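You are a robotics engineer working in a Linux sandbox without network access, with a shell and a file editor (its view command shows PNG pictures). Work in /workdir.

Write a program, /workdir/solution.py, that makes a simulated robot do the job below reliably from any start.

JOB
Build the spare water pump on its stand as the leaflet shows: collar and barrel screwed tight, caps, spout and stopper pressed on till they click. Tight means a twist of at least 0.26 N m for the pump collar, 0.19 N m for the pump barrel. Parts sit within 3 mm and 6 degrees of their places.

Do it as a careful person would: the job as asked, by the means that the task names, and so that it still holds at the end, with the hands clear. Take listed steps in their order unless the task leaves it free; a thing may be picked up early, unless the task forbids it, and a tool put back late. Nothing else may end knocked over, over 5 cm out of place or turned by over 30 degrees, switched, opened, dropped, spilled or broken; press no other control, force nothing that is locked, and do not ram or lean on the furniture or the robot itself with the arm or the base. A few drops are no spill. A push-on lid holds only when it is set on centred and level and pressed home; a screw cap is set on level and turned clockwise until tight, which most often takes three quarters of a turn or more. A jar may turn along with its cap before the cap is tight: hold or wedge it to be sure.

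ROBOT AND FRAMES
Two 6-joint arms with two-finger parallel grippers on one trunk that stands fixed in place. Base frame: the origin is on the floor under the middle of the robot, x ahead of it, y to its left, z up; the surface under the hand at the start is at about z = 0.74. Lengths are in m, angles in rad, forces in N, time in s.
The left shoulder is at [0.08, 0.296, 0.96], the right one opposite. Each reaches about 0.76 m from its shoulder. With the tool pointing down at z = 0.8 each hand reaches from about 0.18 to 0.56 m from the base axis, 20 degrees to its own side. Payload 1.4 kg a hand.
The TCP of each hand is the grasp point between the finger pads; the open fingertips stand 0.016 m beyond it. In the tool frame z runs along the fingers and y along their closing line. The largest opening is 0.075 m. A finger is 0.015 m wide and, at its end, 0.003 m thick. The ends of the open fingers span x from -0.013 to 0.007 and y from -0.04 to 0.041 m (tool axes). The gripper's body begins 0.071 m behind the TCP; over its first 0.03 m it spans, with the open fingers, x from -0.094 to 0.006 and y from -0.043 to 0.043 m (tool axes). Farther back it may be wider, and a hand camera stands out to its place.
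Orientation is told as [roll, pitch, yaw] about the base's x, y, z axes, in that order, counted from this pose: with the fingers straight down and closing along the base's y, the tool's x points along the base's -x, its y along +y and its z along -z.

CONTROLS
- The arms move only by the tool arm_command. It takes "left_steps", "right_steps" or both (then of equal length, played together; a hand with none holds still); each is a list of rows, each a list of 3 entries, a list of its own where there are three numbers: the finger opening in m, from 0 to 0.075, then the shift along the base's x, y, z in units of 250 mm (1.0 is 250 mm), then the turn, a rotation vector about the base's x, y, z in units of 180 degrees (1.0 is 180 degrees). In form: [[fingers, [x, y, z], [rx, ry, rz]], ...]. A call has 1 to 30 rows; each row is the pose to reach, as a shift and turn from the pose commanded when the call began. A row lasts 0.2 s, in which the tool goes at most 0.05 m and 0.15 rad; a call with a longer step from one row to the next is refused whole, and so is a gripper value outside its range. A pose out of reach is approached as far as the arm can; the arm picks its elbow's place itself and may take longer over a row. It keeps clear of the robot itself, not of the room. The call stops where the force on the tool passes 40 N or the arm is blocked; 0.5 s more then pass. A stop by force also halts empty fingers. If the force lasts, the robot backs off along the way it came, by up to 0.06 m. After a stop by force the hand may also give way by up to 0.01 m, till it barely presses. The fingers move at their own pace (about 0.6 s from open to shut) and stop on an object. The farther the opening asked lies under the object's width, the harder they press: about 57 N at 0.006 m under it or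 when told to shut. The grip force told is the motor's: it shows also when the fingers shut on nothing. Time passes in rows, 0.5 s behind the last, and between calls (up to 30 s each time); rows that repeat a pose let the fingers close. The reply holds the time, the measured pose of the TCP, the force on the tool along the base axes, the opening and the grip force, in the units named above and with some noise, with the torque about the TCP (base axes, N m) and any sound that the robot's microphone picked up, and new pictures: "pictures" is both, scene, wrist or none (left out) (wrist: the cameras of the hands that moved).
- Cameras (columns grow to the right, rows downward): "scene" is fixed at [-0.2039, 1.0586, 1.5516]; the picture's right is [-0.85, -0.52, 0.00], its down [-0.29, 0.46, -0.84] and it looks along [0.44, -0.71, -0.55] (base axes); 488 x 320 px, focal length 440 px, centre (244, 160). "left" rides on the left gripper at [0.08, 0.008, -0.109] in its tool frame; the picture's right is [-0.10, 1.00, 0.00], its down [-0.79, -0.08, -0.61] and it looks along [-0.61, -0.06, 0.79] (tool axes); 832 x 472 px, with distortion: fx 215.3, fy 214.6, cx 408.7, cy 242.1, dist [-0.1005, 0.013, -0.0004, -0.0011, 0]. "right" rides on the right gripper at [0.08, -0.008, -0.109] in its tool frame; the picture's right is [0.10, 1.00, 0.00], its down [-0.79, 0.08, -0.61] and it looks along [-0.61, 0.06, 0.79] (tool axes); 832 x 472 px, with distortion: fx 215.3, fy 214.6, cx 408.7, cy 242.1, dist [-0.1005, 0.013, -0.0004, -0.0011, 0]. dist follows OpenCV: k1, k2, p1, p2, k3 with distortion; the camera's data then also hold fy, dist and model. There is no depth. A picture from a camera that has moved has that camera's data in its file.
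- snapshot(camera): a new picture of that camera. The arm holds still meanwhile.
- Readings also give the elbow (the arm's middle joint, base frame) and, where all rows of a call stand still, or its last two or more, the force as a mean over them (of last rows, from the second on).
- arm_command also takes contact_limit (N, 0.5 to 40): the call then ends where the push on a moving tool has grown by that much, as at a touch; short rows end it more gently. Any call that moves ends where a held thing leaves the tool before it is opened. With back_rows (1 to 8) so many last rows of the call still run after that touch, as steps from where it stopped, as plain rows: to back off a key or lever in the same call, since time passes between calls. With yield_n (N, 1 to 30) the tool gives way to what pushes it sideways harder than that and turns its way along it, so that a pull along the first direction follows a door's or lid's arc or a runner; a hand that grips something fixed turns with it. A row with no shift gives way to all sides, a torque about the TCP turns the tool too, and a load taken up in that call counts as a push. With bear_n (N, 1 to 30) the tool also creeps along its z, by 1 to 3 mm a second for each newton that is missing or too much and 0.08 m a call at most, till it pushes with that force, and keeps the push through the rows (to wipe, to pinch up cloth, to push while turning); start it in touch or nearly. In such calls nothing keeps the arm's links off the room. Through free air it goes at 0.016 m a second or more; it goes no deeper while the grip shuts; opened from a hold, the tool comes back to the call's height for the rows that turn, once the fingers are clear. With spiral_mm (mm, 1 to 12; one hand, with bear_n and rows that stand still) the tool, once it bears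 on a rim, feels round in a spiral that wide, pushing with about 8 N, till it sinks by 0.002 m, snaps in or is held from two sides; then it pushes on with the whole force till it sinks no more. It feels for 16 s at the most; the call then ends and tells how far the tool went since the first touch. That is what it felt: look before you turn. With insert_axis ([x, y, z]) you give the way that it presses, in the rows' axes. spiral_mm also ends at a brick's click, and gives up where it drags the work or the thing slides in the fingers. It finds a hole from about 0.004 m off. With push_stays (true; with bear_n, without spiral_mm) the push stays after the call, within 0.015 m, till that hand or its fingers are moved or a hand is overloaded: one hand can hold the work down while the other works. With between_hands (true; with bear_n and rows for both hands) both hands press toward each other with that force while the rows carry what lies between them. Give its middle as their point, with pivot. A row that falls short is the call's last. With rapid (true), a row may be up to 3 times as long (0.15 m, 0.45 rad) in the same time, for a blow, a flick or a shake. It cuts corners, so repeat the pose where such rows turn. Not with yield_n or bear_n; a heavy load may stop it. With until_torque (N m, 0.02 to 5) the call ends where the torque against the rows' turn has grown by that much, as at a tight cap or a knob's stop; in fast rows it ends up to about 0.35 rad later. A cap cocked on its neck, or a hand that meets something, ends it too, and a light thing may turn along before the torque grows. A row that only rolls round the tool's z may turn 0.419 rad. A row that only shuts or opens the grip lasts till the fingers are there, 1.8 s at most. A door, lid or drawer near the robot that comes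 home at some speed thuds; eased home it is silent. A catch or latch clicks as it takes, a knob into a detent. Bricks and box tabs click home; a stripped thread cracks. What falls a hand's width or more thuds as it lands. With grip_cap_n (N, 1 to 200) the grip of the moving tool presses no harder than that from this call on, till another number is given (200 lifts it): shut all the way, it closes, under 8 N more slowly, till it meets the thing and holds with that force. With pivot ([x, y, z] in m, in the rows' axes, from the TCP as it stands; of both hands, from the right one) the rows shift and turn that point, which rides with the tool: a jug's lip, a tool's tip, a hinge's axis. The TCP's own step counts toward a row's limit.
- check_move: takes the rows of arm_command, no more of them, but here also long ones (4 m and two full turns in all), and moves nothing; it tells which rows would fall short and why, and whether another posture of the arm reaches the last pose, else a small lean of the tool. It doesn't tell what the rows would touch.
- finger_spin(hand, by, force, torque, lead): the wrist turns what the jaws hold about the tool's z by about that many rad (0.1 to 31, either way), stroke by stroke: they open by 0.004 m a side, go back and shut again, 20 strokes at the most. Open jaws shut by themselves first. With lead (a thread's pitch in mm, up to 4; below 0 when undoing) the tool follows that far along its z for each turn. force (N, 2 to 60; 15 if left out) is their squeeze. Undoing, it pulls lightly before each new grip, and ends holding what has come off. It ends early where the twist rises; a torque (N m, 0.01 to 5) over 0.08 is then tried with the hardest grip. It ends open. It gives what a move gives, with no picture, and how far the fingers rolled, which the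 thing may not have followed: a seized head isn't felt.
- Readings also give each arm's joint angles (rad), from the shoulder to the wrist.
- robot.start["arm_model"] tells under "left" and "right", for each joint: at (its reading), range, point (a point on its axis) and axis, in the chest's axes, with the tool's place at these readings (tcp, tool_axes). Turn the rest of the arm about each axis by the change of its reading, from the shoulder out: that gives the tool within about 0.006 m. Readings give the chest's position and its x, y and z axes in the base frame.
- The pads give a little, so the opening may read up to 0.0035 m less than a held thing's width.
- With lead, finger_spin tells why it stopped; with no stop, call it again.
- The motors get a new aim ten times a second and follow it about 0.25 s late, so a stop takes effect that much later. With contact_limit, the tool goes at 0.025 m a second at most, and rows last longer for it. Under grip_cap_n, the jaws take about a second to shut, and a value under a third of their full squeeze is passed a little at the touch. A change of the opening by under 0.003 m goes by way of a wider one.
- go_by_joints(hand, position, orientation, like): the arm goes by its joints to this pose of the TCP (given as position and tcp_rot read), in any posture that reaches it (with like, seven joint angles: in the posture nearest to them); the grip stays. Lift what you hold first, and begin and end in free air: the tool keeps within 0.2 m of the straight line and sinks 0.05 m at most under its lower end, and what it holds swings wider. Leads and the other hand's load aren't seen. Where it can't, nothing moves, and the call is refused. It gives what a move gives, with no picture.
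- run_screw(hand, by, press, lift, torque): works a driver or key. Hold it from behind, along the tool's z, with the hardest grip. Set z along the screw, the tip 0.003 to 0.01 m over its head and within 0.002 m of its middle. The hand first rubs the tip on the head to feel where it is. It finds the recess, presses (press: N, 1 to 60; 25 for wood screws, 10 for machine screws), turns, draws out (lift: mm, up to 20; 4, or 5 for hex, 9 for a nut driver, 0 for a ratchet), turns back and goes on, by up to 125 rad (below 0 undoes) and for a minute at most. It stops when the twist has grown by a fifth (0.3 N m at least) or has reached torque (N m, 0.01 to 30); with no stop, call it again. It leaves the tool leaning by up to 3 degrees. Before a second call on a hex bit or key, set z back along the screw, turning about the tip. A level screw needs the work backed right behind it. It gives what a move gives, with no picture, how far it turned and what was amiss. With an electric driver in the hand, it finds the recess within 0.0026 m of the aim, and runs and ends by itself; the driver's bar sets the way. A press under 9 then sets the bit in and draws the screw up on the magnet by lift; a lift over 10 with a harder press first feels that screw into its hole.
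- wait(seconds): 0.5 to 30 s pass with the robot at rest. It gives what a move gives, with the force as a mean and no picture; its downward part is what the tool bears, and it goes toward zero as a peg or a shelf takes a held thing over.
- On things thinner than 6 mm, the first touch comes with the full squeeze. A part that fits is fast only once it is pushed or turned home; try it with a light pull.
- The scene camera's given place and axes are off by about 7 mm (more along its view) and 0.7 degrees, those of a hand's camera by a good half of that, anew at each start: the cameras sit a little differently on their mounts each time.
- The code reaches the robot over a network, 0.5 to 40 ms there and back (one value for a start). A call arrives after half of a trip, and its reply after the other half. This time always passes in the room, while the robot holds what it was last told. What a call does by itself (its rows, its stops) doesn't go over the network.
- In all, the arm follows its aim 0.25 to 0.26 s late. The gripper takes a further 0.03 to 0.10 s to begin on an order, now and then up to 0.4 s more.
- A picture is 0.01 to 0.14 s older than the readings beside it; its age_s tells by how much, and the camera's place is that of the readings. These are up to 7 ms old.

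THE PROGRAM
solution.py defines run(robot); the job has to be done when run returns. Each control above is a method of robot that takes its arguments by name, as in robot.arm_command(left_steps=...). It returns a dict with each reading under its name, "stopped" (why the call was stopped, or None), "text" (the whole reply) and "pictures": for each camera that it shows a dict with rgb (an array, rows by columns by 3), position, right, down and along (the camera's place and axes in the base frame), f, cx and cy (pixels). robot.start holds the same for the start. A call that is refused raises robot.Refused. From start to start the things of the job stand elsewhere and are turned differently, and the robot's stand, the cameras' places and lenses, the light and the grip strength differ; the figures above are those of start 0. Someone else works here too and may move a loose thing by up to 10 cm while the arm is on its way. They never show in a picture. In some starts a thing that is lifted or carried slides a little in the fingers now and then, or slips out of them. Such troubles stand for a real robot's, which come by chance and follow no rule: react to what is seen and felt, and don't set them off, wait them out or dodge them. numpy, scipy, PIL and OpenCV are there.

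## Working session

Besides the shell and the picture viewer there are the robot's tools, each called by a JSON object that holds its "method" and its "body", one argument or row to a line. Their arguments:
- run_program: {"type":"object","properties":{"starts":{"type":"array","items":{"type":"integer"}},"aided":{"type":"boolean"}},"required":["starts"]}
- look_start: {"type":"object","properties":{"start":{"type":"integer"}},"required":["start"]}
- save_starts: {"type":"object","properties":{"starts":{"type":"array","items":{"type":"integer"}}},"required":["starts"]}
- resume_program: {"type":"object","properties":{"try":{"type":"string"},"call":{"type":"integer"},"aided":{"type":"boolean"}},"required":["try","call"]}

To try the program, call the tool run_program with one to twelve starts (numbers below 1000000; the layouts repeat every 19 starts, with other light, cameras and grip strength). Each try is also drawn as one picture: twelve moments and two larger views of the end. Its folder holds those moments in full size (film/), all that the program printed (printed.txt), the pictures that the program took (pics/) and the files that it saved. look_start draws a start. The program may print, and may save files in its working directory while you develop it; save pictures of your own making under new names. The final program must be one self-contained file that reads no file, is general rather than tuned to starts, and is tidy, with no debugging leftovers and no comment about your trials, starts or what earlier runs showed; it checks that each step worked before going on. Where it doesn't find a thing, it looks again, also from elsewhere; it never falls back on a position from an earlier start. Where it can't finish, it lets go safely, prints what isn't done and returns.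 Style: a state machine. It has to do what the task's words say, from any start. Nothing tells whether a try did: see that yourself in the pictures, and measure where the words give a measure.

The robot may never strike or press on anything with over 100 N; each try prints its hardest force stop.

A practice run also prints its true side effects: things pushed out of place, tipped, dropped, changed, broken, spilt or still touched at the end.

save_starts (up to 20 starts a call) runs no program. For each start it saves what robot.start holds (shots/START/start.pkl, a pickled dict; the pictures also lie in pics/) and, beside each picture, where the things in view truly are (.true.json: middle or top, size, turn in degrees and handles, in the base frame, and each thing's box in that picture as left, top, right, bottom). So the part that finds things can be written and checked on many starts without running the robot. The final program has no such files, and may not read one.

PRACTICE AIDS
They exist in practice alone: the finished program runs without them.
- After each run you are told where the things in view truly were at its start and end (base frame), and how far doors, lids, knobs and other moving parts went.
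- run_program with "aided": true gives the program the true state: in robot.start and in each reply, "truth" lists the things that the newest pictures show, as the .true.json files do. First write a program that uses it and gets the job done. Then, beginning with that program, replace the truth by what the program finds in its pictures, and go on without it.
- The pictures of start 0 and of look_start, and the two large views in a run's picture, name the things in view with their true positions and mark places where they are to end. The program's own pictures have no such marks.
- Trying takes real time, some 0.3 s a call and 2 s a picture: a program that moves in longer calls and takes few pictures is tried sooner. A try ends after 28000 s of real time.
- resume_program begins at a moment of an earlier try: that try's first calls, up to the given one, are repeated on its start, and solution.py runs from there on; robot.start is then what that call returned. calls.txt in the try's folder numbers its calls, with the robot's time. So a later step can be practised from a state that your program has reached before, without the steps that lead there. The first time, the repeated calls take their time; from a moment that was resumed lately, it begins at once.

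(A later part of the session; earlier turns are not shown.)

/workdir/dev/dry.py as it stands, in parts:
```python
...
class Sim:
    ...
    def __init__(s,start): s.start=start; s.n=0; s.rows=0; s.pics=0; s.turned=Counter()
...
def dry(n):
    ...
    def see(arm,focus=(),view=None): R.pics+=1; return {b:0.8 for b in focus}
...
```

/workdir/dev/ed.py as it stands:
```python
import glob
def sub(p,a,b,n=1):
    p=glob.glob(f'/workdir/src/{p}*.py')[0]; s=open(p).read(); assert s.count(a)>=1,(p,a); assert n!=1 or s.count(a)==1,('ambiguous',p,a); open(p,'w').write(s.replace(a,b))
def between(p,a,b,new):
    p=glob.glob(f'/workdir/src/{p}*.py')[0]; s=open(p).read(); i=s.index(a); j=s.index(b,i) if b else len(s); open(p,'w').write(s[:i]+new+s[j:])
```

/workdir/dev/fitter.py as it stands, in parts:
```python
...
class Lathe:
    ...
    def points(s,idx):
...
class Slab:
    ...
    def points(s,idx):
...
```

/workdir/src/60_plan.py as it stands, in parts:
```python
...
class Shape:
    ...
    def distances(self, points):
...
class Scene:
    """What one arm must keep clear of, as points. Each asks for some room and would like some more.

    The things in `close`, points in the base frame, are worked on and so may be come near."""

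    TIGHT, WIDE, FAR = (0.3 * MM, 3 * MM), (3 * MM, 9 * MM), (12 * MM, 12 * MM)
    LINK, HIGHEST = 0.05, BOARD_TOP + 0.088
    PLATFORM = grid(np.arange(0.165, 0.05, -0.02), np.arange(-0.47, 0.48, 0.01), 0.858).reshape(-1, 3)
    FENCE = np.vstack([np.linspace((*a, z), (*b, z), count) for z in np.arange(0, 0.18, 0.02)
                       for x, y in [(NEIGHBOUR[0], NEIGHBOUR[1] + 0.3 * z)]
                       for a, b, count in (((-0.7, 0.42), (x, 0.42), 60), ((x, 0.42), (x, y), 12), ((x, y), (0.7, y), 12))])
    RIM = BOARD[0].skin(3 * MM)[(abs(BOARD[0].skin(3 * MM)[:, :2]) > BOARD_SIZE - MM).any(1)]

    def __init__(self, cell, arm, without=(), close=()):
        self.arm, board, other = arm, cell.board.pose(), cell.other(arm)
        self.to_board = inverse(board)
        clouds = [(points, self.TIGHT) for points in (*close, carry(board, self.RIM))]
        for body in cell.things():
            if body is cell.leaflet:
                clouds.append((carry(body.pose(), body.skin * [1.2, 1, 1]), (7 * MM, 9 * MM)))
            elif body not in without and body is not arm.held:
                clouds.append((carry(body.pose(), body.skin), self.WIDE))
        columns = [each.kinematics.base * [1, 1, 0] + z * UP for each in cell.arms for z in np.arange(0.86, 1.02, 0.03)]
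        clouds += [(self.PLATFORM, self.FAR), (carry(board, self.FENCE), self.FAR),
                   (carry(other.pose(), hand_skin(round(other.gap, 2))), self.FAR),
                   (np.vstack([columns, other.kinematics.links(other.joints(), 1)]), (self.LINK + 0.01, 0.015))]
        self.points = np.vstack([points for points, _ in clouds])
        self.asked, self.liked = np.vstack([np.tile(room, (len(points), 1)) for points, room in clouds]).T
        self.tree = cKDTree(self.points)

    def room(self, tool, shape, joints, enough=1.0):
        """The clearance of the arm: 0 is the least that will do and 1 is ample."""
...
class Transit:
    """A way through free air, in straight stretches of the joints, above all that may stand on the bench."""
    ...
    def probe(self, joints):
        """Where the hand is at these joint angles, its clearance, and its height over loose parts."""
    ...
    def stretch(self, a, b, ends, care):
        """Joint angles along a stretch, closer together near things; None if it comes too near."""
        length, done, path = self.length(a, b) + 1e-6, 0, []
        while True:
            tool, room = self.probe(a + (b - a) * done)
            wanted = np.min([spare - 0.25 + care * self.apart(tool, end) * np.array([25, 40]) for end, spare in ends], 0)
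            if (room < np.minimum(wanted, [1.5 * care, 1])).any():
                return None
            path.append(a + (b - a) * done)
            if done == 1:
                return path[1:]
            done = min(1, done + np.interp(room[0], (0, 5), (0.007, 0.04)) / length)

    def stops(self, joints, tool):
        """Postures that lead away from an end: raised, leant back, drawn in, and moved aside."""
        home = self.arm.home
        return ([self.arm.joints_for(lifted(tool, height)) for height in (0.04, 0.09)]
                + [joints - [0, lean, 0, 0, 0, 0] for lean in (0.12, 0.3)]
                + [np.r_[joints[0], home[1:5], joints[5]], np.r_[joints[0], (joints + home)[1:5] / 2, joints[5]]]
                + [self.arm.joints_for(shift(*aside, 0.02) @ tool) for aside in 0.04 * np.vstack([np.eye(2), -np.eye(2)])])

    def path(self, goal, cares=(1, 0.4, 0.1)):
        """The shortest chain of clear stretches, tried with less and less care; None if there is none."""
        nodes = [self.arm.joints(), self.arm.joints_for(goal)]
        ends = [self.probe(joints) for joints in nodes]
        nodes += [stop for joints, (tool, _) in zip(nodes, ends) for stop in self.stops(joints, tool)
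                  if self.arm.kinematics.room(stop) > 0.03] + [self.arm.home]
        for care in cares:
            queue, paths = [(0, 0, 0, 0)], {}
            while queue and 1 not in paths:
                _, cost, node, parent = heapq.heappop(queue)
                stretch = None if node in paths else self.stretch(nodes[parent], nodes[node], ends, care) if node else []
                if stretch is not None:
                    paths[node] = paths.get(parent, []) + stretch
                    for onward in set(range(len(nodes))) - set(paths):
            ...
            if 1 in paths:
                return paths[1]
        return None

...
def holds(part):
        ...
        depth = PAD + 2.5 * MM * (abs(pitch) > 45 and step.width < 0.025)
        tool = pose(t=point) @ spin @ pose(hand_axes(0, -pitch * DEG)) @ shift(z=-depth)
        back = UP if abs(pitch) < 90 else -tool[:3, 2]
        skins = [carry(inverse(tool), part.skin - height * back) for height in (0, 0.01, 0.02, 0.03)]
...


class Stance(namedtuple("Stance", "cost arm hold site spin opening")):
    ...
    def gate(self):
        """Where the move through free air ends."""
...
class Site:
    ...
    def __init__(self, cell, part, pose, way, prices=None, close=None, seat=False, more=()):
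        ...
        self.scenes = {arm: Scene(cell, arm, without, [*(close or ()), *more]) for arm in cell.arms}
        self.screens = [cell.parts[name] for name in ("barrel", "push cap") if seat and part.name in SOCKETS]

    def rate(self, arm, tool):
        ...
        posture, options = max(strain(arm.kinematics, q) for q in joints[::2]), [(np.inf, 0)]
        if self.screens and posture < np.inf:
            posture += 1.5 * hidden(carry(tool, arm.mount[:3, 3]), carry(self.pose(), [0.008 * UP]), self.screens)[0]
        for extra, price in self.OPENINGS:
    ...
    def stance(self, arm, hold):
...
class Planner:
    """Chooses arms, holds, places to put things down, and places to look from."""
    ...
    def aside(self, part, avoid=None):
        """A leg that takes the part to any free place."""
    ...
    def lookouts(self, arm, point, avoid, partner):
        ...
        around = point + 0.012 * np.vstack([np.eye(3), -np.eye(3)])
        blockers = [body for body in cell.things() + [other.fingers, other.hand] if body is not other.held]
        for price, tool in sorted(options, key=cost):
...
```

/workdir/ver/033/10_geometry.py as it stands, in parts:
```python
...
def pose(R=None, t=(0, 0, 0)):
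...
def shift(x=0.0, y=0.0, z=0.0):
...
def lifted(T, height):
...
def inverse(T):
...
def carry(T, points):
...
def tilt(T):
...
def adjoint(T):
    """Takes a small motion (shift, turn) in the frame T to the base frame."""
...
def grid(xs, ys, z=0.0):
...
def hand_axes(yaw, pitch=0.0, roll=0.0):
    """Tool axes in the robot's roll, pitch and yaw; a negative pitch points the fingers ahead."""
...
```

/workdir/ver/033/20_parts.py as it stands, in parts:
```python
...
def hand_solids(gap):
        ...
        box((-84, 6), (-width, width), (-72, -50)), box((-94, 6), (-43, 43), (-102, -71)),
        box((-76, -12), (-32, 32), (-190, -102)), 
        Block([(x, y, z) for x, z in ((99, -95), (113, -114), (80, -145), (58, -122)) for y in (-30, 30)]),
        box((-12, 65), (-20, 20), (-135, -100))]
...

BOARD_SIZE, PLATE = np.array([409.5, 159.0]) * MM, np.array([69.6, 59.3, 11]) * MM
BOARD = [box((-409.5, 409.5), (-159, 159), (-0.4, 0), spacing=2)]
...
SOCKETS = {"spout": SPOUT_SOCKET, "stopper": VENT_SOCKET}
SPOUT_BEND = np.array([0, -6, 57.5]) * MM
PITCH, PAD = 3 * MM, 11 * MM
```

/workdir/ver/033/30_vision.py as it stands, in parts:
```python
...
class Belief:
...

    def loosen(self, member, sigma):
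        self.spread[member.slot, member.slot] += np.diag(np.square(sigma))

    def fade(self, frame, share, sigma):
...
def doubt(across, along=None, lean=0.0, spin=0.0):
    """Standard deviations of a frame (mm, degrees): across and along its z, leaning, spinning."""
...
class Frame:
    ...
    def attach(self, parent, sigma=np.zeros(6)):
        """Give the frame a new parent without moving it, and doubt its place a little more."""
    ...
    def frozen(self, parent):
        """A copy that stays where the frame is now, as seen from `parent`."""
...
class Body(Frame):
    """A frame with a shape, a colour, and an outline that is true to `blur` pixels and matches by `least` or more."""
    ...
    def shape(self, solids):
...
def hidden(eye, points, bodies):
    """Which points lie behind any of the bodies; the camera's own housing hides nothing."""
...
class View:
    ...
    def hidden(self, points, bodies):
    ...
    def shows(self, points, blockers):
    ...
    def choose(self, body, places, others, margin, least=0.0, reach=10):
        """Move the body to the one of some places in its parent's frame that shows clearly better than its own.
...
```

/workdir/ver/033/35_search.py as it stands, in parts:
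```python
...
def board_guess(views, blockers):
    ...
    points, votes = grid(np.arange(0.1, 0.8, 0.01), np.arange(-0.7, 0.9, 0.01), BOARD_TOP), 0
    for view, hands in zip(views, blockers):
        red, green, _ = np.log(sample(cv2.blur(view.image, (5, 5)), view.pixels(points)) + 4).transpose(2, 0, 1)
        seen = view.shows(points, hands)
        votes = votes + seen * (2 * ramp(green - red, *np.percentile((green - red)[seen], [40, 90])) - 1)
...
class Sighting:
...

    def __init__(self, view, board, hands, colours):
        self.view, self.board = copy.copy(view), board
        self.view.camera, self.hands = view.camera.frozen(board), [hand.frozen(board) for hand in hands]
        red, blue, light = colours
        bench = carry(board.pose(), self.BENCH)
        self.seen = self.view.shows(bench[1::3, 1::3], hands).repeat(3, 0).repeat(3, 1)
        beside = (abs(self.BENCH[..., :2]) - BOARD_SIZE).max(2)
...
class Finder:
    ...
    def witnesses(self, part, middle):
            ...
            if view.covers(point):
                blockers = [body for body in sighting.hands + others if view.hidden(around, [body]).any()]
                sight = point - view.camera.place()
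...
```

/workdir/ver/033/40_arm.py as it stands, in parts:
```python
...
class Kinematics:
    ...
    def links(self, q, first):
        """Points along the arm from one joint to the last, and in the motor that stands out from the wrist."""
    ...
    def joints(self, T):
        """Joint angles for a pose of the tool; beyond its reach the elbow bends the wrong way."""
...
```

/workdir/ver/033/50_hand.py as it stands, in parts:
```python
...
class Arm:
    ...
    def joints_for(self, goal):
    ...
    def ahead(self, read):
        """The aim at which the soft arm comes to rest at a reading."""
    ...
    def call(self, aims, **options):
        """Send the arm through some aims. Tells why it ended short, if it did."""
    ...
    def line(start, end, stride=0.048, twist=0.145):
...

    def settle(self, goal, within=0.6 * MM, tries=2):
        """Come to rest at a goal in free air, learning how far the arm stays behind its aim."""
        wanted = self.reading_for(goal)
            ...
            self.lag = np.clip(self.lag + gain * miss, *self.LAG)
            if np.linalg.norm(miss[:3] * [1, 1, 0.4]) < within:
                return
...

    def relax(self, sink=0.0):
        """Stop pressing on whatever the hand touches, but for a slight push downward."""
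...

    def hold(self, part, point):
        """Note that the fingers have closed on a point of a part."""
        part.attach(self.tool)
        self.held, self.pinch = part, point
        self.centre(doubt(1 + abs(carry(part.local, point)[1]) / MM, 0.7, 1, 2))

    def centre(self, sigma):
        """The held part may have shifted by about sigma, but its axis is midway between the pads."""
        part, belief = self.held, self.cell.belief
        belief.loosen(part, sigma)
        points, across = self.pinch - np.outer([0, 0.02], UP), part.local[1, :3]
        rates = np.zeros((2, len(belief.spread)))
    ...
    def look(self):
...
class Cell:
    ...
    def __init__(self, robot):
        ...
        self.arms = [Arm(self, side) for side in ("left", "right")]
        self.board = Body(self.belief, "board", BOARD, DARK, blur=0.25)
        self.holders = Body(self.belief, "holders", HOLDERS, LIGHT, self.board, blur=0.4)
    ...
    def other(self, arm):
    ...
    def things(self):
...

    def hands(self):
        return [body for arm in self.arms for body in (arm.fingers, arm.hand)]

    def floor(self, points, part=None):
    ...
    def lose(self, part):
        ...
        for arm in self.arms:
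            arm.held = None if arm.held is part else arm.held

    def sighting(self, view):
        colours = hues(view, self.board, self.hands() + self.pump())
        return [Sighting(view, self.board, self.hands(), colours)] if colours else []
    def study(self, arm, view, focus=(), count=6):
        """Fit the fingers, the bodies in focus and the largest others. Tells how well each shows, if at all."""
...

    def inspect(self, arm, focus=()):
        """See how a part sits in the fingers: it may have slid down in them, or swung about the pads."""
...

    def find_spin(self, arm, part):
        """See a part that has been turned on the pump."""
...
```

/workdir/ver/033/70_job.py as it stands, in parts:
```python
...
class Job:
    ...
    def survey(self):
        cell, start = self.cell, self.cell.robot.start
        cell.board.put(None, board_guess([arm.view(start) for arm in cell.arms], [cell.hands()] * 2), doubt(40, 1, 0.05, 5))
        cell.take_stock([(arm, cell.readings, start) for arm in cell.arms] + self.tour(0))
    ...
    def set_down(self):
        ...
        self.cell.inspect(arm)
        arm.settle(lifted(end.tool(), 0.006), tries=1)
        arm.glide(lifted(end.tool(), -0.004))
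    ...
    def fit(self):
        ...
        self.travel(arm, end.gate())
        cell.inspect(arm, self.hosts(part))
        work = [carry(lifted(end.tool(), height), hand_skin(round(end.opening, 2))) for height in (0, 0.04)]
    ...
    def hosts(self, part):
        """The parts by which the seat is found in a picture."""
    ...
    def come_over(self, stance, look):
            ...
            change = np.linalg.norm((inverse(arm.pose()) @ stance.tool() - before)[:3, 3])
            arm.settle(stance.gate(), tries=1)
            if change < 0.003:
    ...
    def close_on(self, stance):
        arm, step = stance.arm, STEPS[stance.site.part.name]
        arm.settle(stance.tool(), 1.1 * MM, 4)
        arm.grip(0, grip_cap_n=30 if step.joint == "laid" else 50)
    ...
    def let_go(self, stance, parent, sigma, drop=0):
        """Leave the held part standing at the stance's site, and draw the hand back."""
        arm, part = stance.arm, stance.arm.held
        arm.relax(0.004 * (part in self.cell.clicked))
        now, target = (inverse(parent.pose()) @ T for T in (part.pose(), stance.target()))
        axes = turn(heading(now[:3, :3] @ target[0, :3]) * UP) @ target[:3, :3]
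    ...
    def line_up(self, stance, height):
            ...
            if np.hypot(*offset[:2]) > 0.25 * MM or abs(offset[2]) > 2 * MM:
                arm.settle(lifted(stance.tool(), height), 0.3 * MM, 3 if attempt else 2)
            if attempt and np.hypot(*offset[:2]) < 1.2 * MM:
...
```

```bash
cd /workdir/dev; cat > e34.py <<'EOF'
from ed import *
# loosen about a point
sub('30','''    def loosen(self, member, sigma):
        self.spread[member.slot, member.slot] += np.diag(np.square(sigma))
''','''    def loosen(self, member, sigma, pivot=None):
        """Doubt a member more; a frame's turns are about its origin, or about a pivot in it."""
        root = np.diag(sigma) if pivot is None else adjoint(pose(t=pivot)) * sigma
        self.spread[member.slot, member.slot] += root @ root.T
''')
sub('50','''        part.attach(self.tool)
        self.held, self.pinch = part, point
        self.centre(doubt(1 + abs(carry(part.local, point)[1]) / MM, 0.7, 1, 2))
''','''        lean = 1 if tilt(part.pose()) < 3 * DEG else 3
        part.attach(self.tool)
        self.held, self.pinch = part, point
        self.centre(doubt(1 + abs(carry(part.local, point)[1]) / MM, 0.7, lean, 2))
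''')
sub('50','belief.loosen(part, sigma)\n        points, across','belief.loosen(part, sigma, self.pinch)\n        points, across')
between('50','    def inspect(self','    def find_spin','''    def inspect(self, arm, focus=(), lean=0.6):
        """See how a part sits in the fingers: it may have slid down in them, or turned by about `lean` degrees."""
        part, view = arm.held, arm.look()
        self.study(arm, view, count=0)
        down = -arm.pose()[2, :3] * [1, 0, 1]
        places = [pose(t=slide * MM * down) @ part.local for slide in (4, 8, 12)]
        if view.choose(part, places, self.things() + self.hands(), 0.12, 0.3, reach=2):
            print(f"The {part.name} has slid in the fingers.")
            arm.centre(doubt(1.2, 2.5, 2, 1))
        else:
            arm.centre(doubt(0.7, 1.5, lean, 0.7))
        return self.see(arm, [*focus, part], view)

''')
sub('70','cell.inspect(arm, self.hosts(part))','cell.inspect(arm, self.hosts(part), 0.6 if self.misfits == 1 else 2)')
# grip point
sub('60','''        tool = pose(t=point) @ spin @ pose(hand_axes(0, -pitch * DEG)) @ shift(z=-depth)
''','''        higher = 0.07 * MM * min(abs(pitch), 40) * (part.name in LEDGED and abs(pitch) < 60)
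        tool = pose(t=point + higher * UP) @ spin @ pose(hand_axes(0, -pitch * DEG)) @ shift(z=-depth)
''')
sub('20','SPOUT_BEND =','LEDGED = ("tube", "stopper")    # these have a ledge close under the fingertips\nSPOUT_BEND =')
# settle
sub('50','''    def settle(self, goal, within=0.6 * MM, tries=2):
        """Come to rest at a goal in free air, learning how far the arm stays behind its aim."""''','''    def settle(self, goal, tries=1, within=doubt(0.3, 0.75)):
        """Come to rest at a goal in free air, learning how far the arm stays behind its aim."""''')
sub('50','if np.linalg.norm(miss[:3] * [1, 1, 0.4]) < within:','if np.linalg.norm(miss[:3] / within[:3]) < 1:')
sub('70','arm.settle(lifted(end.tool(), 0.006), tries=1)','arm.settle(lifted(end.tool(), 0.006))')
sub('70','arm.settle(stance.gate(), tries=1)','arm.settle(stance.gate())')
sub('70','arm.settle(stance.tool(), 1.1 * MM, 4)','arm.settle(stance.tool(), 4, doubt(1.15, 1.7))')
sub('70','arm.settle(lifted(stance.tool(), height), 0.3 * MM, 3 if attempt else 2)','arm.settle(lifted(stance.tool(), height), 3 if attempt else 2)')
# relax / release
between('50','    def relax(self','    def hold(self','''    def relax(self, keep=0.0):
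        """Stop pressing on whatever the hand touches, but for a push down of up to `keep`; tells what is kept."""
        rest = self.ahead(self.read)
        kept = np.clip((rest - self.aim)[2, 3], 0.4 * keep, keep)
        self.go(self.line(self.aim, lifted(rest, -kept), 0.006))
        return kept

    def grip(self, opening, rise=0.0, **options):
        self.opening = opening
        self.call([lifted(self.aim, rise)] * 3, **options)

    def release(self, opening, rise=0.0):
        """Open the fingers, but not against anything that stands beside them."""
        before = self.gap
        self.grip(opening, rise)
        if self.gap < min(opening, self.OPEN) - 3 * MM:
            self.grip((before + self.gap) / 2)

''')
sub('70','''        """Leave the held part standing at the stance's site, and draw the hand back."""
        arm, part = stance.arm, stance.arm.held
        arm.relax(0.004 * (part in self.cell.clicked))
''','''        """Leave the held part at the stance's site and draw back. A clicked one is pushed on until it's free."""
        arm, part = stance.arm, stance.arm.held
        push = arm.relax(0.011 * (part in self.cell.clicked))
''')
sub('70','''        arm.held = None
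        arm.release(stance.opening)
''','''        arm.held = None
        arm.release(stance.opening, push)
''')
# platform
sub('20','BOARD_SIZE, PLATE =','PLATFORM = [box((-100, 165), (-480, 480), (740, 858))]\nBOARD_SIZE, PLATE =')
sub('50','''        self.board = Body(self.belief, "board"''','''        self.platform = Body(self.belief, "platform", PLATFORM, DARK)
        self.board = Body(self.belief, "board"''')
sub('50','''    def hands(self):
        return [body for arm in self.arms for body in (arm.fingers, arm.hand)]
''','''    def own(self):
        """The pieces of the robot that get into its pictures."""
        return [self.platform] + [body for arm in self.arms for body in (arm.fingers, arm.hand)]
''')
sub('50','self.hands()','self.own()',0)
sub('70','[cell.hands()] * 2','cell.own()')
sub('35','''    for view, hands in zip(views, blockers):''','''    for view in views:''')
sub('35','seen = view.shows(points, hands)','seen = view.shows(points, blockers)')
sub('35','def __init__(self, view, board, hands, colours):','def __init__(self, view, board, own, colours):')
sub('35','self.view.camera, self.hands = view.camera.frozen(board), [hand.frozen(board) for hand in hands]','self.view.camera, self.own = view.camera.frozen(board), [body.frozen(board) for body in own]')
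sub('35','bench[1::3, 1::3], hands)','bench[1::3, 1::3], own)')
sub('35','sighting.hands + others','sighting.own + others')
sub('60','''        self.screens = [cell.parts[name] for name in ("barrel", "push cap") if seat and part.name in SOCKETS]
''','''        self.screens = [cell.platform] + [cell.parts[name] for name in ("barrel", "push cap")
                                          if seat and part.name in SOCKETS]
''')
sub('60','''        if self.screens and posture < np.inf:
            posture += 1.5 * hidden(carry(tool, arm.mount[:3, 3])''','''        if posture < np.inf:
            posture += 1.5 * hidden(carry(tools[1], arm.mount[:3, 3])''')
sub('60','cell.things() + [other.fingers, other.hand] if','cell.things() + [cell.platform, other.fingers, other.hand] if')
sub('60','''    PLATFORM = grid(''','''    DECK = grid(''')
sub('60','(self.PLATFORM, self.FAR)','(self.DECK, self.FAR)')
sub('20','(-190, -102)), \n','(-190, -102)),\n')
EOF
python e34.py; grep -n "hands" ../src/*.py | head; grep -ln "hands()" *.py | head -30; cat dry.py | head -70
```

```text
../src/70_job.py:256:        """Put down what is held, clear the hands, and tell what is left to do."""
../src/70_job.py:263:        print("Not done: " + (", ".join(part.name for part in self.todo) or "clearing the hands") + ".")
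e34.py
t21.py
t24.py
t25.py
t36.py
t38.py
t44.py
t54.py
from t30 import *
class Sim:
    class Refused(Exception): pass
    def __init__(s,start): s.start=start; s.n=0; s.rows=0; s.pics=0; s.turned=Counter()
    def arm_command(s,**kw):
        side='left' if 'left_steps' in kw else 'right'; rows=kw[side+'_steps']; cell=s.job.cell; arm=cell.arms[side=='right']; s.n+=1; s.rows+=len(rows)
        assert 1<=len(rows)<=30
        prev=arm.aim; text=''; stopped=None
        for f,t,r in rows:
            T=pose(turn(np.array(r)*np.pi)@arm.aim[:3,:3],arm.aim[:3,3]+np.array(t)*0.25)
            assert np.linalg.norm((T-prev)[:3,3])<0.05 and np.linalg.norm(rotvec(T[:3,:3]@prev[:3,:3].T))<0.15
            if arm.kinematics.room(arm.kinematics.joints(T))<-0.03: text='out of reach'; print('   OOR',arm.kinematics.joints(T)); T=prev; break
            if 'until_torque' in kw:
                p=s.job.todo[0]
                if s.turned[p]>4*np.pi: stopped='torque'; T=prev; break
                s.turned[p]+=np.linalg.norm(rotvec(T[:3,:3]@prev[:3,:3].T))
            prev=T
        if arm.held:
            p=arm.held; st=STEPS[p.name]
            if p is not cell.stand:
                true=arm.error.correct(T)[0]@arm.tool.local@p.local; D=inverse(cell.seat(p))@true
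                if np.hypot(*D[:2,3])<0.005 and D[2,3]<st.early:
                    T=lifted(T,st.early-D[2,3]); text+='snap' if st.joint=='pressed' else ''
        R=T[:3,:3]@np.diag([-1.,1,-1]); rpy=[np.arctan2(R[2,1],R[2,2]),-np.arcsin(R[2,0]),np.arctan2(R[1,0],R[0,0])]
        gap=f if f>0 else STEPS[s.target.name].width-0.001
        return {**cell.readings,side+'_position':T[:3,3],side+'_tcp_rot':rpy,side+'_finger_gap':gap,'text':text,'stopped':stopped}
def dry(n):
    cell=quick(n,Sim); R=cell.robot
    for a in cell.arms:
        T=a.read; Q=T[:3,:3]@np.diag([-1.,1,-1]); cell.readings[a.side+'_position']=T[:3,3]; cell.readings[a.side+'_tcp_rot']=[np.arctan2(Q[2,1],Q[2,2]),-np.arcsin(Q[2,0]),np.arctan2(Q[1,0],Q[0,0])]
    cell.belief.spread*=0; cell.belief.spread+=np.eye(len(cell.belief.spread))*1e-12
    job=Job.__new__(Job); Cell_=Cell; globals_=Job.__init__.__globals__; globals_['Cell']=lambda r:cell; job.__init__(R); globals_['Cell']=Cell_; R.job=job
    def see(arm,focus=(),view=None): R.pics+=1; return {b:0.8 for b in focus}
    cell.see=cell.inspect=see; cell.find_spin=cell.examine=lambda a,p:see(a,[p]); job.survey=job.plan; job.PATIENCE=5; log=[]
    co=job.close_on
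    def close_on(st): R.target=st.site.part; co(st)
    job.close_on=close_on
    def wrapd(name,f):
        g=getattr(job,name)
        def h(*a,**k): f(*a,**k); return g(*a,**k)
        setattr(job,name,h)
    wrapd('take',lambda st:log.append('%s:%s%d/%d(%.1f)'%(st.site.part.name[:5],st.arm.side[0].upper(),pitch(st.hold),(st.opening-STEPS[st.site.part.name].width)*1000+.5,st.cost)))
    wrapd('set_down',lambda:log.append('v'))
    wrapd('fit',lambda:log.append('>%.1f'%job.leg.end.cost))
    wrapd('slide',lambda:log.append('SLIDE%.0f'%(1000*np.linalg.norm(job.leg.end.target()[:3,3]-cell.stand.place()))))
    lo=job.planner.lookouts
    def lookout(arm,p,av,e):
        return lo(arm,p,av)
    wa=job.watch
    def watch(arm,p,av,e): wa(arm,p,av,e); d=arm.camera.place()-p; log.append('o%d/%d'%(100*np.linalg.norm(d),abs(wrap(heading(d)-heading(e-p)))/DEG))
    job.watch=watch
    globals_['print']=lambda *a: None if 'in place' in str(a[0]) else log.append(' '.join(map(str,a)))
    t=time.time(); job.run(); del globals_['print']
    print(n,' '.join(log),'| strokes',[job.strokes[cell.parts[k]] for k in('collar','barrel')],'calls',R.n,'rows',R.rows,'pics',R.pics,'t %.0f'%(time.time()-t),flush=True)
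if __name__=='__main__':
    for n in map(int,sys.argv[1:]): dry(n)
```

```bash
cd /workdir/dev; sed -i 's/hands()/own()/g' t21.py t24.py t25.py t36.py t38.py t44.py t54.py; grep -n "\.hands" *.py | grep -v e34 | head; sed -i 's/cell.see=cell.inspect=see;/cell.see=see; cell.inspect=lambda a,f=(),l=0:see(a,f);/' dry.py; (timeout 560 python dry.py 4 9 13 17 18 > /tmp/d1.txt 2>&1 &) ; timeout 560 python dry.py 14 0 1 2 3 > /tmp/d2.txt 2>&1; sleep 15; cat /tmp/d1.txt /tmp/d2.txt
```

```text
4 SLIDE79 stand:R12/18(0.1) seal:L0/18(0.1) >0.0 o32/80 colla:L-15/12(1.0) >1.0 o32/95 tube:L12/18(0.2) >0.6 o33/138 pin:L12/18(0.1) >0.0 o27/123 valve:L0/18(0.1) >0.1 o32/114 sprin:L24/18(0.4) >0.0 o27/78 bello:R12/18(0.1) >0.0 o26/124 plung:R12/18(0.2) >0.0 o27/79 barre:R12/18(0.1) >0.0 o27/79 push :R12/18(0.2) >0.0 o26/94 spout:R12/18(0.6) >0.0 o26/109 stopp:R0/18(2.4) >2.1 o26/79 The pump is built. | strokes [6, 6] calls 299 rows 3644 pics 112 t 120
9 SLIDE39 stand:L12/18(0.1) seal:L24/18(0.4) >0.0 o33/93 colla:L0/18(0.1) >0.8 o27/110 tube:L36/18(0.6) >0.5 o33/93 pin:L12/18(0.1) >0.0 o27/94 valve:L0/18(0.2) >0.0 o27/125 sprin:L12/18(0.3) >0.0 o27/94 bello:L36/18(0.6) >0.0 o27/93 plung:R52/18(1.0) >0.0 o22/108 barre:L36/18(0.6) >0.0 o27/93 push :L12/18(0.2) >0.0 o27/94 spout:L36/18(0.7) >0.1 o27/92 stopp:L12/18(0.2) >1.8 o27/109 The pump is built. | strokes [6, 6] calls 294 rows 3492 pics 112 t 53
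13 SLIDE36 stand:L0/18(0.1) seal:L0/18(0.2) >0.0 o26/108 colla:L0/18(0.1) >1.0 o33/123 tube:L12/18(0.1) >0.6 o26/107 pin:L0/18(0.1) >0.0 o27/78 valve:L0/18(0.2) >0.0 o26/78 sprin:L0/18(0.1) >0.1 o26/63 bello:L0/18(0.2) >0.1 o26/63 plung:R24/18(0.4) >0.0 o26/110 barre:L52/12(2.2) >0.0 Setback: the left arm has no clear way. >0.0 Setback: the left arm has no clear way. >0.0 Setback: the left arm has no clear way. v Setback: the left arm has no clear way. v Setback: the left arm has no clear way. v Setback: the left arm has no clear way. v Setback: the left arm has no clear way. Setback: the left arm has no clear way. Not done: barrel, push cap, spout, stopper. | strokes [6, 0] calls 195 rows 2290 pics 75 t 65
17 SLIDE132 stand:R24/18(0.4) seal:L12/18(0.1) >0.0 o33/120 colla:L12/18(0.2) >0.9 o33/90 tube:L24/18(0.4) >0.5 o33/119 pin:L12/18(0.2) >0.0 o27/105 valve:L12/18(0.1) >0.0 o27/105 sprin:R12/18(0.1) >0.0 o26/98 bello:R12/18(0.2) >0.0 o26/98 plung:R12/18(0.1) >0.0 o26/98 barre:R36/18(0.6) >0.0 o26/97 push :R12/18(0.3) >0.0 o26/98 spout:R24/18(0.4) >0.1 o26/97 stopp:R0/18(0.3) v stopp:R12/18(0.1) >1.7 o26/99 The pump is built. | strokes [6, 6] calls 309 rows 3774 pics 116 t 82
18 seal:L0/18(0.1) >0.0 o26/94 colla:L12/18(0.3) >0.9 o32/108 tube:L12/18(0.1) >0.6 o26/108 pin:L12/18(0.2) >0.0 o26/93 valve:R12/18(0.1) >0.0 o27/110 sprin:L12/18(0.2) >0.0 o26/93 bello:R50/18(2.5) v bello:L52/12(1.3) >0.0 o21/107 plung:R24/18(0.4) >0.0 o27/110 barre:R36/18(0.6) >0.0 o26/94 push :L-15/18(0.7) >0.2 o26/53 spout:R12/18(0.6) >0.0 o26/95 stopp:L44/18(0.8) >0.4 o26/108 The pump is built. | strokes [6, 6] calls 305 rows 3673 pics 114 t 86
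14 barre:R24/18(0.4) v SLIDE170 stand:R36/18(0.6) seal:R12/18(0.1) >0.0 o27/93 colla:L36/18(0.8) >0.8 o27/93 tube:L36/18(0.6) >0.5 o26/108 pin:L36/18(0.6) >0.0 o27/93 valve:L36/18(0.6) >0.0 o27/93 sprin:L36/18(0.6) >0.0 o27/93 bello:R12/18(0.1) >0.0 o27/93 plung:R12/18(0.1) >0.0 o27/93 barre:L36/18(0.6) >0.0 o27/93 push :R24/18(0.8) >0.0 o27/107 spout:R12/18(0.6) >0.1 o27/77 stopp:R0/18(0.1) >1.6 o33/62 The pump is built. | strokes [6, 6] calls 312 rows 3662 pics 116 t 50
0 seal:L0/18(0.1) >0.0 o26/95 colla:L0/18(0.1) >0.9 o26/80 tube:L12/18(0.2) >0.6 o26/93 pin:L0/18(0.1) >0.0 o26/79 valve:L12/18(0.2) >0.0 o26/93 sprin:L12/18(0.2) >0.0 o26/93 bello:L12/18(0.1) >0.0 o26/93 plung:L12/18(0.1) >0.0 o26/93 barre:L12/18(0.1) >0.0 o26/93 push :L12/18(0.4) >0.0 o26/93 spout:L36/18(1.0) >0.0 o26/92 stopp:L12/18(1.7) >1.7 o26/94 The pump is built. | strokes [6, 6] calls 283 rows 3393 pics 110 t 57
1 seal:L0/18(0.1) >0.0 o33/99 colla:L0/18(0.1) >0.9 o32/125 tube:L12/18(0.1) >0.6 o33/128 pin:L0/18(0.1) >0.0 o53/135 valve:L-15/18(2.2) >0.0 o27/88 sprin:L0/18(0.1) >0.0 o52/135 bello:L12/18(0.1) >0.0 o52/134 plung:R12/18(0.2) >0.0 o32/150 barre:R12/18(0.1) >0.1 o32/150 push :L0/18(0.1) >0.0 o51/135 spout:R12/18(0.7) >0.0 o43/143 stopp:L-15/18(0.8) >0.3 o26/81 The pump is built. | strokes [6, 6] calls 277 rows 3278 pics 105 t 239
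2 seal:R-15/18(2.3) >0.1 o26/63 colla:L-15/18(0.7) >1.0 o26/75 tube:L12/18(0.1) >0.6 o27/115 pin:L0/18(0.1) >0.0 o27/86 valve:L12/18(0.1) >0.0 o27/100 sprin:L0/18(0.2) >0.2 o32/93 bello:R24/18(0.6) >0.0 o27/87 plung:R12/18(0.1) >0.0 o27/118 barre:R-15/18(0.7) >0.2 o27/63 push :L-15/18(0.7) >0.2 o26/74 spout:R12/18(0.7) >0.0 o33/87 stopp:L52/18(1.0) >0.3 o26/109 The pump is built. | strokes [6, 6] calls 290 rows 3532 pics 110 t 94
3 SLIDE155 stand:L12/18(0.2) seal:L0/18(0.1) >0.0 o32/84 colla:L0/18(0.1) >0.7 o33/126 tube:L12/18(0.1) >0.6 o27/112 pin:R12/18(0.2) >0.0 o27/75 valve:L44/12(1.0) >0.0 o22/111 sprin:L12/18(0.2) >0.0 o27/127 bello:R12/18(0.1) >0.0 o27/75 plung:R12/18(0.1) >0.0 o27/75 barre:R24/18(0.5) >0.0 o27/90 push :R12/18(0.2) >0.0 o27/90 spout:R36/18(0.6) >0.0 o27/89 stopp:R12/18(0.2) >1.7 o27/76 The pump is built. | strokes [6, 6] calls 299 rows 3609 pics 112 t 103
```

```bash
cd /workdir/dev; cat > t55.py <<'EOF'
from dry import *
G=Job.__init__.__globals__
orig=Transit.path
def path(self,goal,cares=(1,0.4,0.1)):
    r=orig(self,goal,cares)
    if not r and len(cares)>1:
        nodes=[self.arm.joints(),self.arm.joints_for(goal)]
        ends=[self.probe(j) for j in nodes]
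        print('NOPATH',self.arm.side,np.round(nodes,2),[ (np.round(e[0][:3,3],3),np.round(e[1],2)) for e in ends])
        for k in (0,1):
            for st in self.stops(nodes[k],ends[k][0])+[self.arm.home]:
                ok=self.stretch(nodes[k],st,ends,0.1) is not None
                print('  ',k,np.round(st,2),'room %.2f'%self.arm.kinematics.room(st),np.round(self.probe(st)[0][:3,3],3),np.round(self.probe(st)[1],2),ok)
        tool=ends[0][0]; sc=self.scene; loc=carry(inverse(tool),sc.points); d=(self.shape.distances(loc)-sc.asked)/sc.liked; print('nearest',np.round(sc.points[d.argsort()[:4]],3),np.sort(d)[:4])
        L=self.arm.kinematics.links(nodes[0],2); g,n=sc.tree.query(L); print(np.round(g,3),np.round(sc.points[n[g.argmin()]],3))
        os._exit(0)
    return r
Transit.path=path
dry(int(sys.argv[1]))
EOF
python t55.py 13
```

```text
(no output)
```

```bash
cd /workdir/dev; python -u t55.py 13
```

```text
NOPATH left [[ 1.08  1.07  0.9   1.07  0.64 -1.53]
 [ 0.64 -0.13  2.15  0.17  1.69  0.07]] [(array([ 0.21 , -0.2  ,  0.834]), array([ 0.51, -4.02])), (array([0.385, 0.075, 0.985]), array([2.1 , 8.63]))]
   0 [ 1.08  1.05  0.79  1.21  0.64 -1.53] room 0.25 [ 0.21  -0.2    0.873] [-0.23 -0.7 ] False
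   0 [ 1.08  1.08  0.52  1.45  0.64 -1.53] room -0.02 [ 0.21  -0.2    0.923] [0.71 3.46] False
   0 [ 1.08  0.95  0.9   1.07  0.64 -1.53] room 0.35 [ 0.214 -0.211  0.893] [0.31 0.6 ] False
   0 [ 1.08  0.77  0.9   1.07  0.64 -1.53] room 0.35 [ 0.215 -0.215  0.984] [2.42 7.75] False
   0 [ 1.08 -0.07  1.72  1.19  1.57 -1.53] room 0.35 [0.246 0.044 1.029] [ 5.   11.02] False
   0 [ 1.08  0.5   1.31  1.13  1.11 -1.53] room 0.41 [ 0.236 -0.102  0.949] [4.53 4.45] False
   0 [ 1.02  1.38  0.2   1.55  0.64 -1.64] room -0.34 [ 0.249 -0.199  0.853] [-0.76 -2.37] False
   0 [ 1.04  0.89  1.16  1.05  0.64 -1.59] room 0.47 [ 0.21  -0.16   0.853] [-0.22 -2.36] False
   0 [ 1.16  0.92  1.1   0.92  0.65 -1.41] room 0.56 [ 0.17  -0.2    0.853] [-1.12 -2.36] False
   0 [ 1.12  1.47  0.02  1.51  0.65 -1.47] room -0.52 [ 0.205 -0.231  0.852] [-0.63 -2.49] False
   0 [-0.61 -0.07  1.72  1.19  1.57 -0.  ] room 0.35 [0.288 0.453 1.019] [5.   9.85] False
   1 [ 0.64 -0.15  2.01  0.33  1.69  0.07] room 1.04 [0.385 0.074 1.025] [ 5.   11.94] True
   1 [ 0.64 -0.15  1.81  0.53  1.69  0.07] room 1.00 [0.385 0.074 1.075] [ 5.   16.11] True
   1 [ 0.64 -0.25  2.15  0.17  1.69  0.07] room 0.90 [0.381 0.078 1.029] [ 5.   12.07] True
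   1 [ 0.64 -0.43  2.15  0.17  1.69  0.07] room 0.90 [0.366 0.088 1.094] [ 5.   15.95] True
   1 [ 0.64 -0.07  1.72  1.19  1.57  0.07] room 0.35 [0.277 0.131 1.02 ] [5.   9.91] True
   1 [ 0.64 -0.1   1.94  0.68  1.63  0.07] room 0.86 [0.339 0.097 0.991] [1.46 8.05] True
   1 [ 0.57 -0.02  1.97  0.24  1.63  0.02] room 1.08 [0.425 0.074 1.005] [ 4.31 10.28] True
   1 [ 0.52 -0.23  2.16  0.26  1.6  -0.01] room 0.89 [0.385 0.114 1.005] [ 4.3  10.28] True
   1 [ 0.73 -0.27  2.18  0.29  1.76  0.13] room 0.87 [0.345 0.074 1.005] [ 4.28 10.28] True
   1 [ 0.74 -0.05  1.99  0.26  1.77  0.13] room 1.06 [0.385 0.034 1.005] [ 4.3  10.28] True
   1 [-0.61 -0.07  1.72  1.19  1.57 -0.  ] room 0.35 [0.288 0.453 1.019] [5.   9.85] True
nearest [[ 0.165 -0.17   0.858]
 [ 0.165 -0.25   0.858]
 [ 0.165 -0.24   0.858]
 [ 0.165 -0.23   0.858]] [0.5069 0.6014 0.6015 0.6016]
[0.228 0.224 0.221 0.22  0.221 0.224 0.229 0.229 0.219 0.209 0.2   0.189 0.177 0.165 0.171] [ 0.3   -0.196  0.814]
```

```bash
cd /workdir/dev; cat > t56.py <<'EOF'
from dry import *
orig=Planner.lookouts
def lo(self,arm,point,avoid,partner):
    r=orig(self,arm,point,avoid,partner)
    tr=Transit(self.cell,arm)
    print(arm.side,np.round(point,3),'n',len(r),'other at',np.round(self.cell.other(arm).pose()[:3,3],2))
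    if self.cell.robot.job.todo[0].name in('pin','spring'):
      for g in r[:12]:
        eye=carry(g,arm.mount[:3,3]); print('   ',np.round(g[:3,3],2),np.round(eye,2),np.round(arm.joints_for(g),2),tr.probe(arm.joints_for(g))[1].round(2),tr.path(g,(1,)) is not None)
    if self.cell.robot.job.todo[0].name=='spring': os._exit(0)
    return r
Planner.lookouts=lo
dry(int(sys.argv[1]))
EOF
python -u t56.py 1; grep -h "take barre" ../runs/033_start32/tap.txt; cat ../runs/033_start20/printed.txt
```

```text
right [0.258 0.059 0.839] n 5 other at [0.26 0.06 0.88]
right [0.258 0.059 0.842] n 10 other at [0.26 0.06 0.89]
right [0.258 0.059 0.845] n 18 other at [0.25 0.06 0.96]
right [0.258 0.059 0.86 ] n 10 other at [0.26 0.06 0.91]
    [0.08 0.06 0.93] [ 0.03 -0.07  0.93] [ 1.62 -0.14  2.4  -0.05  1.89  0.32] [2.7  5.71] False
    [ 0.11 -0.02  0.96] [ 0.14 -0.15  0.99] [ 1.23 -0.34  2.3   0.47  1.21 -0.31] [1.32 8.83] False
    [ 0.13 -0.07  0.93] [ 0.19 -0.19  0.93] [ 0.83 -0.46  2.55  0.46  0.68 -0.83] [2.66 5.73] False
    [ 0.14 -0.05  0.96] [ 0.2  -0.17  0.99] [ 0.99 -0.33  2.26  0.69  0.93 -0.78] [1.63 8.84] False
    [ 0.1  -0.02  0.95] [-0.02 -0.1   0.94] [ 1.78 -0.21  2.29  0.64  2.42  1.11] [3.57 6.99] False
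    [0.03 0.03 0.95] [-0.02 -0.1   0.94] [ 1.84 -0.25  2.39  0.13  2.06  0.47] [3.66 7.  ] False
    [ 0.06 -0.03  0.94] [ 0.05 -0.15  1.01] [ 1.53 -0.12  2.09  0.79  1.55  0.13] [2.21 7.07] False
    [0.04 0.02 0.94] [ 0.01 -0.09  1.01] [1.6  0.1  1.87 0.82 1.66 0.45] [3.15 7.06] False
    [0.08 0.01 0.93] [ 0.07 -0.13  0.93] [ 1.48 -0.39  2.59 -0.05  1.56  0.07] [2.66 5.72] False
    [ 0.06 -0.01  0.99] [ 0.05 -0.15  1.01] [ 1.56 -0.4   2.23  0.55  1.6   0.13] [ 3.93 11.15] True
right [0.258 0.059 0.868] n 9 other at [0.26 0.06 0.92]
right [0.258 0.059 0.873] n 9 other at [0.26 0.06 0.93]
    [0.13 0.01 0.93] [ 0.15 -0.12  0.93] [ 1.15 -0.31  2.52  0.    1.09 -0.29] [1.01 5.77] False
    [0.15 0.   0.95] [ 0.03 -0.07  0.94] [ 1.56 -0.15  2.29  0.38  2.31  0.83] [2.22 6.84] False
    [0.08 0.01 0.95] [ 0.07 -0.13  0.94] [ 1.48 -0.42  2.54  0.02  1.56  0.07] [3.05 6.84] False
    [0.08 0.06 0.95] [ 0.03 -0.07  0.94] [ 1.62 -0.17  2.36  0.01  1.89  0.31] [3.16 6.84] False
    [ 0.11 -0.02  0.97] [ 0.14 -0.15  1.  ] [ 1.23 -0.35  2.25  0.52  1.21 -0.31] [1.32 9.96] False
    [ 0.13 -0.07  0.95] [ 0.19 -0.19  0.94] [ 0.83 -0.48  2.5   0.53  0.68 -0.83] [3.   6.85] False
    [ 0.14 -0.05  0.97] [ 0.2  -0.17  1.  ] [ 0.99 -0.33  2.21  0.75  0.93 -0.78] [1.45 9.97] False
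    [ 0.12 -0.01  1.  ] [ 0.01 -0.09  1.03] [ 1.56 -0.17  1.97  0.9   2.13  0.95] [ 2.02 12.27] False
    [ 0.1  -0.02  0.96] [-0.02 -0.1   0.96] [ 1.78 -0.22  2.24  0.7   2.42  1.11] [4.36 8.11] False
## take barre:L52 open 8 cost 2.2
 seal:L0 u colla:L0 ussssss tube:L12 u pin:L0 u valve:L-15 u sprin:L0 u bello:L12 u plung:R12 u barre:R12 ussssss push :L0 u spout:R12 u stopp:L-15 u <487 The pump is built.> calls 487 cpu 334 mem 199
```

```bash
cd /workdir/dev; cat > e35.py <<'EOF'
from ed import *
between('60','    def stops(self','    def path(self','''    def stops(self, joints, tool):
        """Postures that lead away from an end: raised, leant back, swung, drawn in, and moved aside."""
        drawn = np.r_[joints[0], self.arm.home[1:5], joints[5]]
        asides = [(0, 0, 0.04), (0, 0, 0.09), (0.04, 0, 0.02), (-0.04, 0, 0.02), (0, 0.04, 0.02), (0, -0.04, 0.02)]
        return ([self.arm.joints_for(shift(*aside) @ tool) for aside in asides]
                + [joints - [base, lean, 0, 0, 0, 0] for base, lean in ((0, 0.12), (0, 0.3), (0.1, 0.1), (-0.1, 0.1))]
                + [drawn, (joints + drawn) / 2, drawn + [0, -0.55, 0.2, 0.1, 0, 0]])

''')
sub('60','def path(self, goal, cares=(1, 0.4, 0.1)):','def path(self, goal, cares=(1, 0.4, 0.2, 0.03)):')
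sub('60','if (room < np.minimum(wanted, [1.5 * care, 1])).any():','if (room < np.minimum(wanted, [1.8 * care - 0.3, 1])).any():')
EOF
python e35.py; (timeout 560 python -u dry.py 13 > /tmp/d1.txt 2>&1 &) ; python -u t56.py 1; sleep 30; cat /tmp/d1.txt
```

```text
right [0.258 0.059 0.839] n 5 other at [0.26 0.06 0.88]
right [0.258 0.059 0.842] n 10 other at [0.26 0.06 0.89]
right [0.258 0.059 0.845] n 18 other at [0.25 0.06 0.96]
right [0.258 0.059 0.86 ] n 10 other at [0.26 0.06 0.91]
    [0.08 0.06 0.93] [ 0.03 -0.07  0.93] [ 1.62 -0.14  2.4  -0.05  1.89  0.32] [2.7  5.71] True
    [ 0.11 -0.02  0.96] [ 0.14 -0.15  0.99] [ 1.23 -0.34  2.3   0.47  1.21 -0.31] [1.32 8.83] False
    [ 0.13 -0.07  0.93] [ 0.19 -0.19  0.93] [ 0.83 -0.46  2.55  0.46  0.68 -0.83] [2.66 5.73] True
    [ 0.14 -0.05  0.96] [ 0.2  -0.17  0.99] [ 0.99 -0.33  2.26  0.69  0.93 -0.78] [1.63 8.84] True
    [ 0.1  -0.02  0.95] [-0.02 -0.1   0.94] [ 1.78 -0.21  2.29  0.64  2.42  1.11] [3.57 6.99] True
    [0.03 0.03 0.95] [-0.02 -0.1   0.94] [ 1.84 -0.25  2.39  0.13  2.06  0.47] [3.66 7.  ] False
    [ 0.06 -0.03  0.94] [ 0.05 -0.15  1.01] [ 1.53 -0.12  2.09  0.79  1.55  0.13] [2.21 7.07] True
    [0.04 0.02 0.94] [ 0.01 -0.09  1.01] [1.6  0.1  1.87 0.82 1.66 0.45] [3.15 7.06] False
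    [0.08 0.01 0.93] [ 0.07 -0.13  0.93] [ 1.48 -0.39  2.59 -0.05  1.56  0.07] [2.66 5.72] False
    [ 0.06 -0.01  0.99] [ 0.05 -0.15  1.01] [ 1.56 -0.4   2.23  0.55  1.6   0.13] [ 3.93 11.15] True
right [0.258 0.059 0.868] n 9 other at [0.26 0.06 0.92]
right [0.258 0.059 0.873] n 9 other at [0.26 0.06 0.93]
    [0.13 0.01 0.93] [ 0.15 -0.12  0.93] [ 1.15 -0.31  2.52  0.    1.09 -0.29] [1.01 5.77] False
    [0.15 0.   0.95] [ 0.03 -0.07  0.94] [ 1.56 -0.15  2.29  0.38  2.31  0.83] [2.22 6.84] True
    [0.08 0.01 0.95] [ 0.07 -0.13  0.94] [ 1.48 -0.42  2.54  0.02  1.56  0.07] [3.05 6.84] False
    [0.08 0.06 0.95] [ 0.03 -0.07  0.94] [ 1.62 -0.17  2.36  0.01  1.89  0.31] [3.16 6.84] True
    [ 0.11 -0.02  0.97] [ 0.14 -0.15  1.  ] [ 1.23 -0.35  2.25  0.52  1.21 -0.31] [1.32 9.96] False
    [ 0.13 -0.07  0.95] [ 0.19 -0.19  0.94] [ 0.83 -0.48  2.5   0.53  0.68 -0.83] [3.   6.85] True
    [ 0.14 -0.05  0.97] [ 0.2  -0.17  1.  ] [ 0.99 -0.33  2.21  0.75  0.93 -0.78] [1.45 9.97] True
    [ 0.12 -0.01  1.  ] [ 0.01 -0.09  1.03] [ 1.56 -0.17  1.97  0.9   2.13  0.95] [ 2.02 12.27] True
    [ 0.1  -0.02  0.96] [-0.02 -0.1   0.96] [ 1.78 -0.22  2.24  0.7   2.42  1.11] [4.36 8.11] True
13 SLIDE36 stand:L0/18(0.1) seal:L0/18(0.2) >0.0 o26/108 colla:L0/18(0.1) >1.0 o33/108 tube:L12/18(0.1) >0.6 o26/107 pin:L0/18(0.1) >0.0 o27/78 valve:L0/18(0.2) >0.0 o26/78 sprin:L0/18(0.1) >0.1 o26/63 bello:L0/18(0.2) >0.1 o26/63 plung:R24/18(0.4) >0.0 o26/110 barre:L52/12(2.2) >0.0 o21/106 push :R24/18(0.8) >0.0 o26/95 spout:R12/18(0.6) >0.0 o27/80 stopp:R0/18(0.1) v stopp:L36/18(0.6) >0.3 o26/121 Setback: the left arm has no clear way. Setback: the left arm has no clear way. Setback: the left arm has no clear way. Setback: the left arm has no clear way. Setback: the left arm has no clear way. Setback: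 the left arm has no clear way. Setback: the left arm has no clear way. Not done: clearing the hands. | strokes [6, 6] calls 315 rows 3684 pics 116 t 120
```

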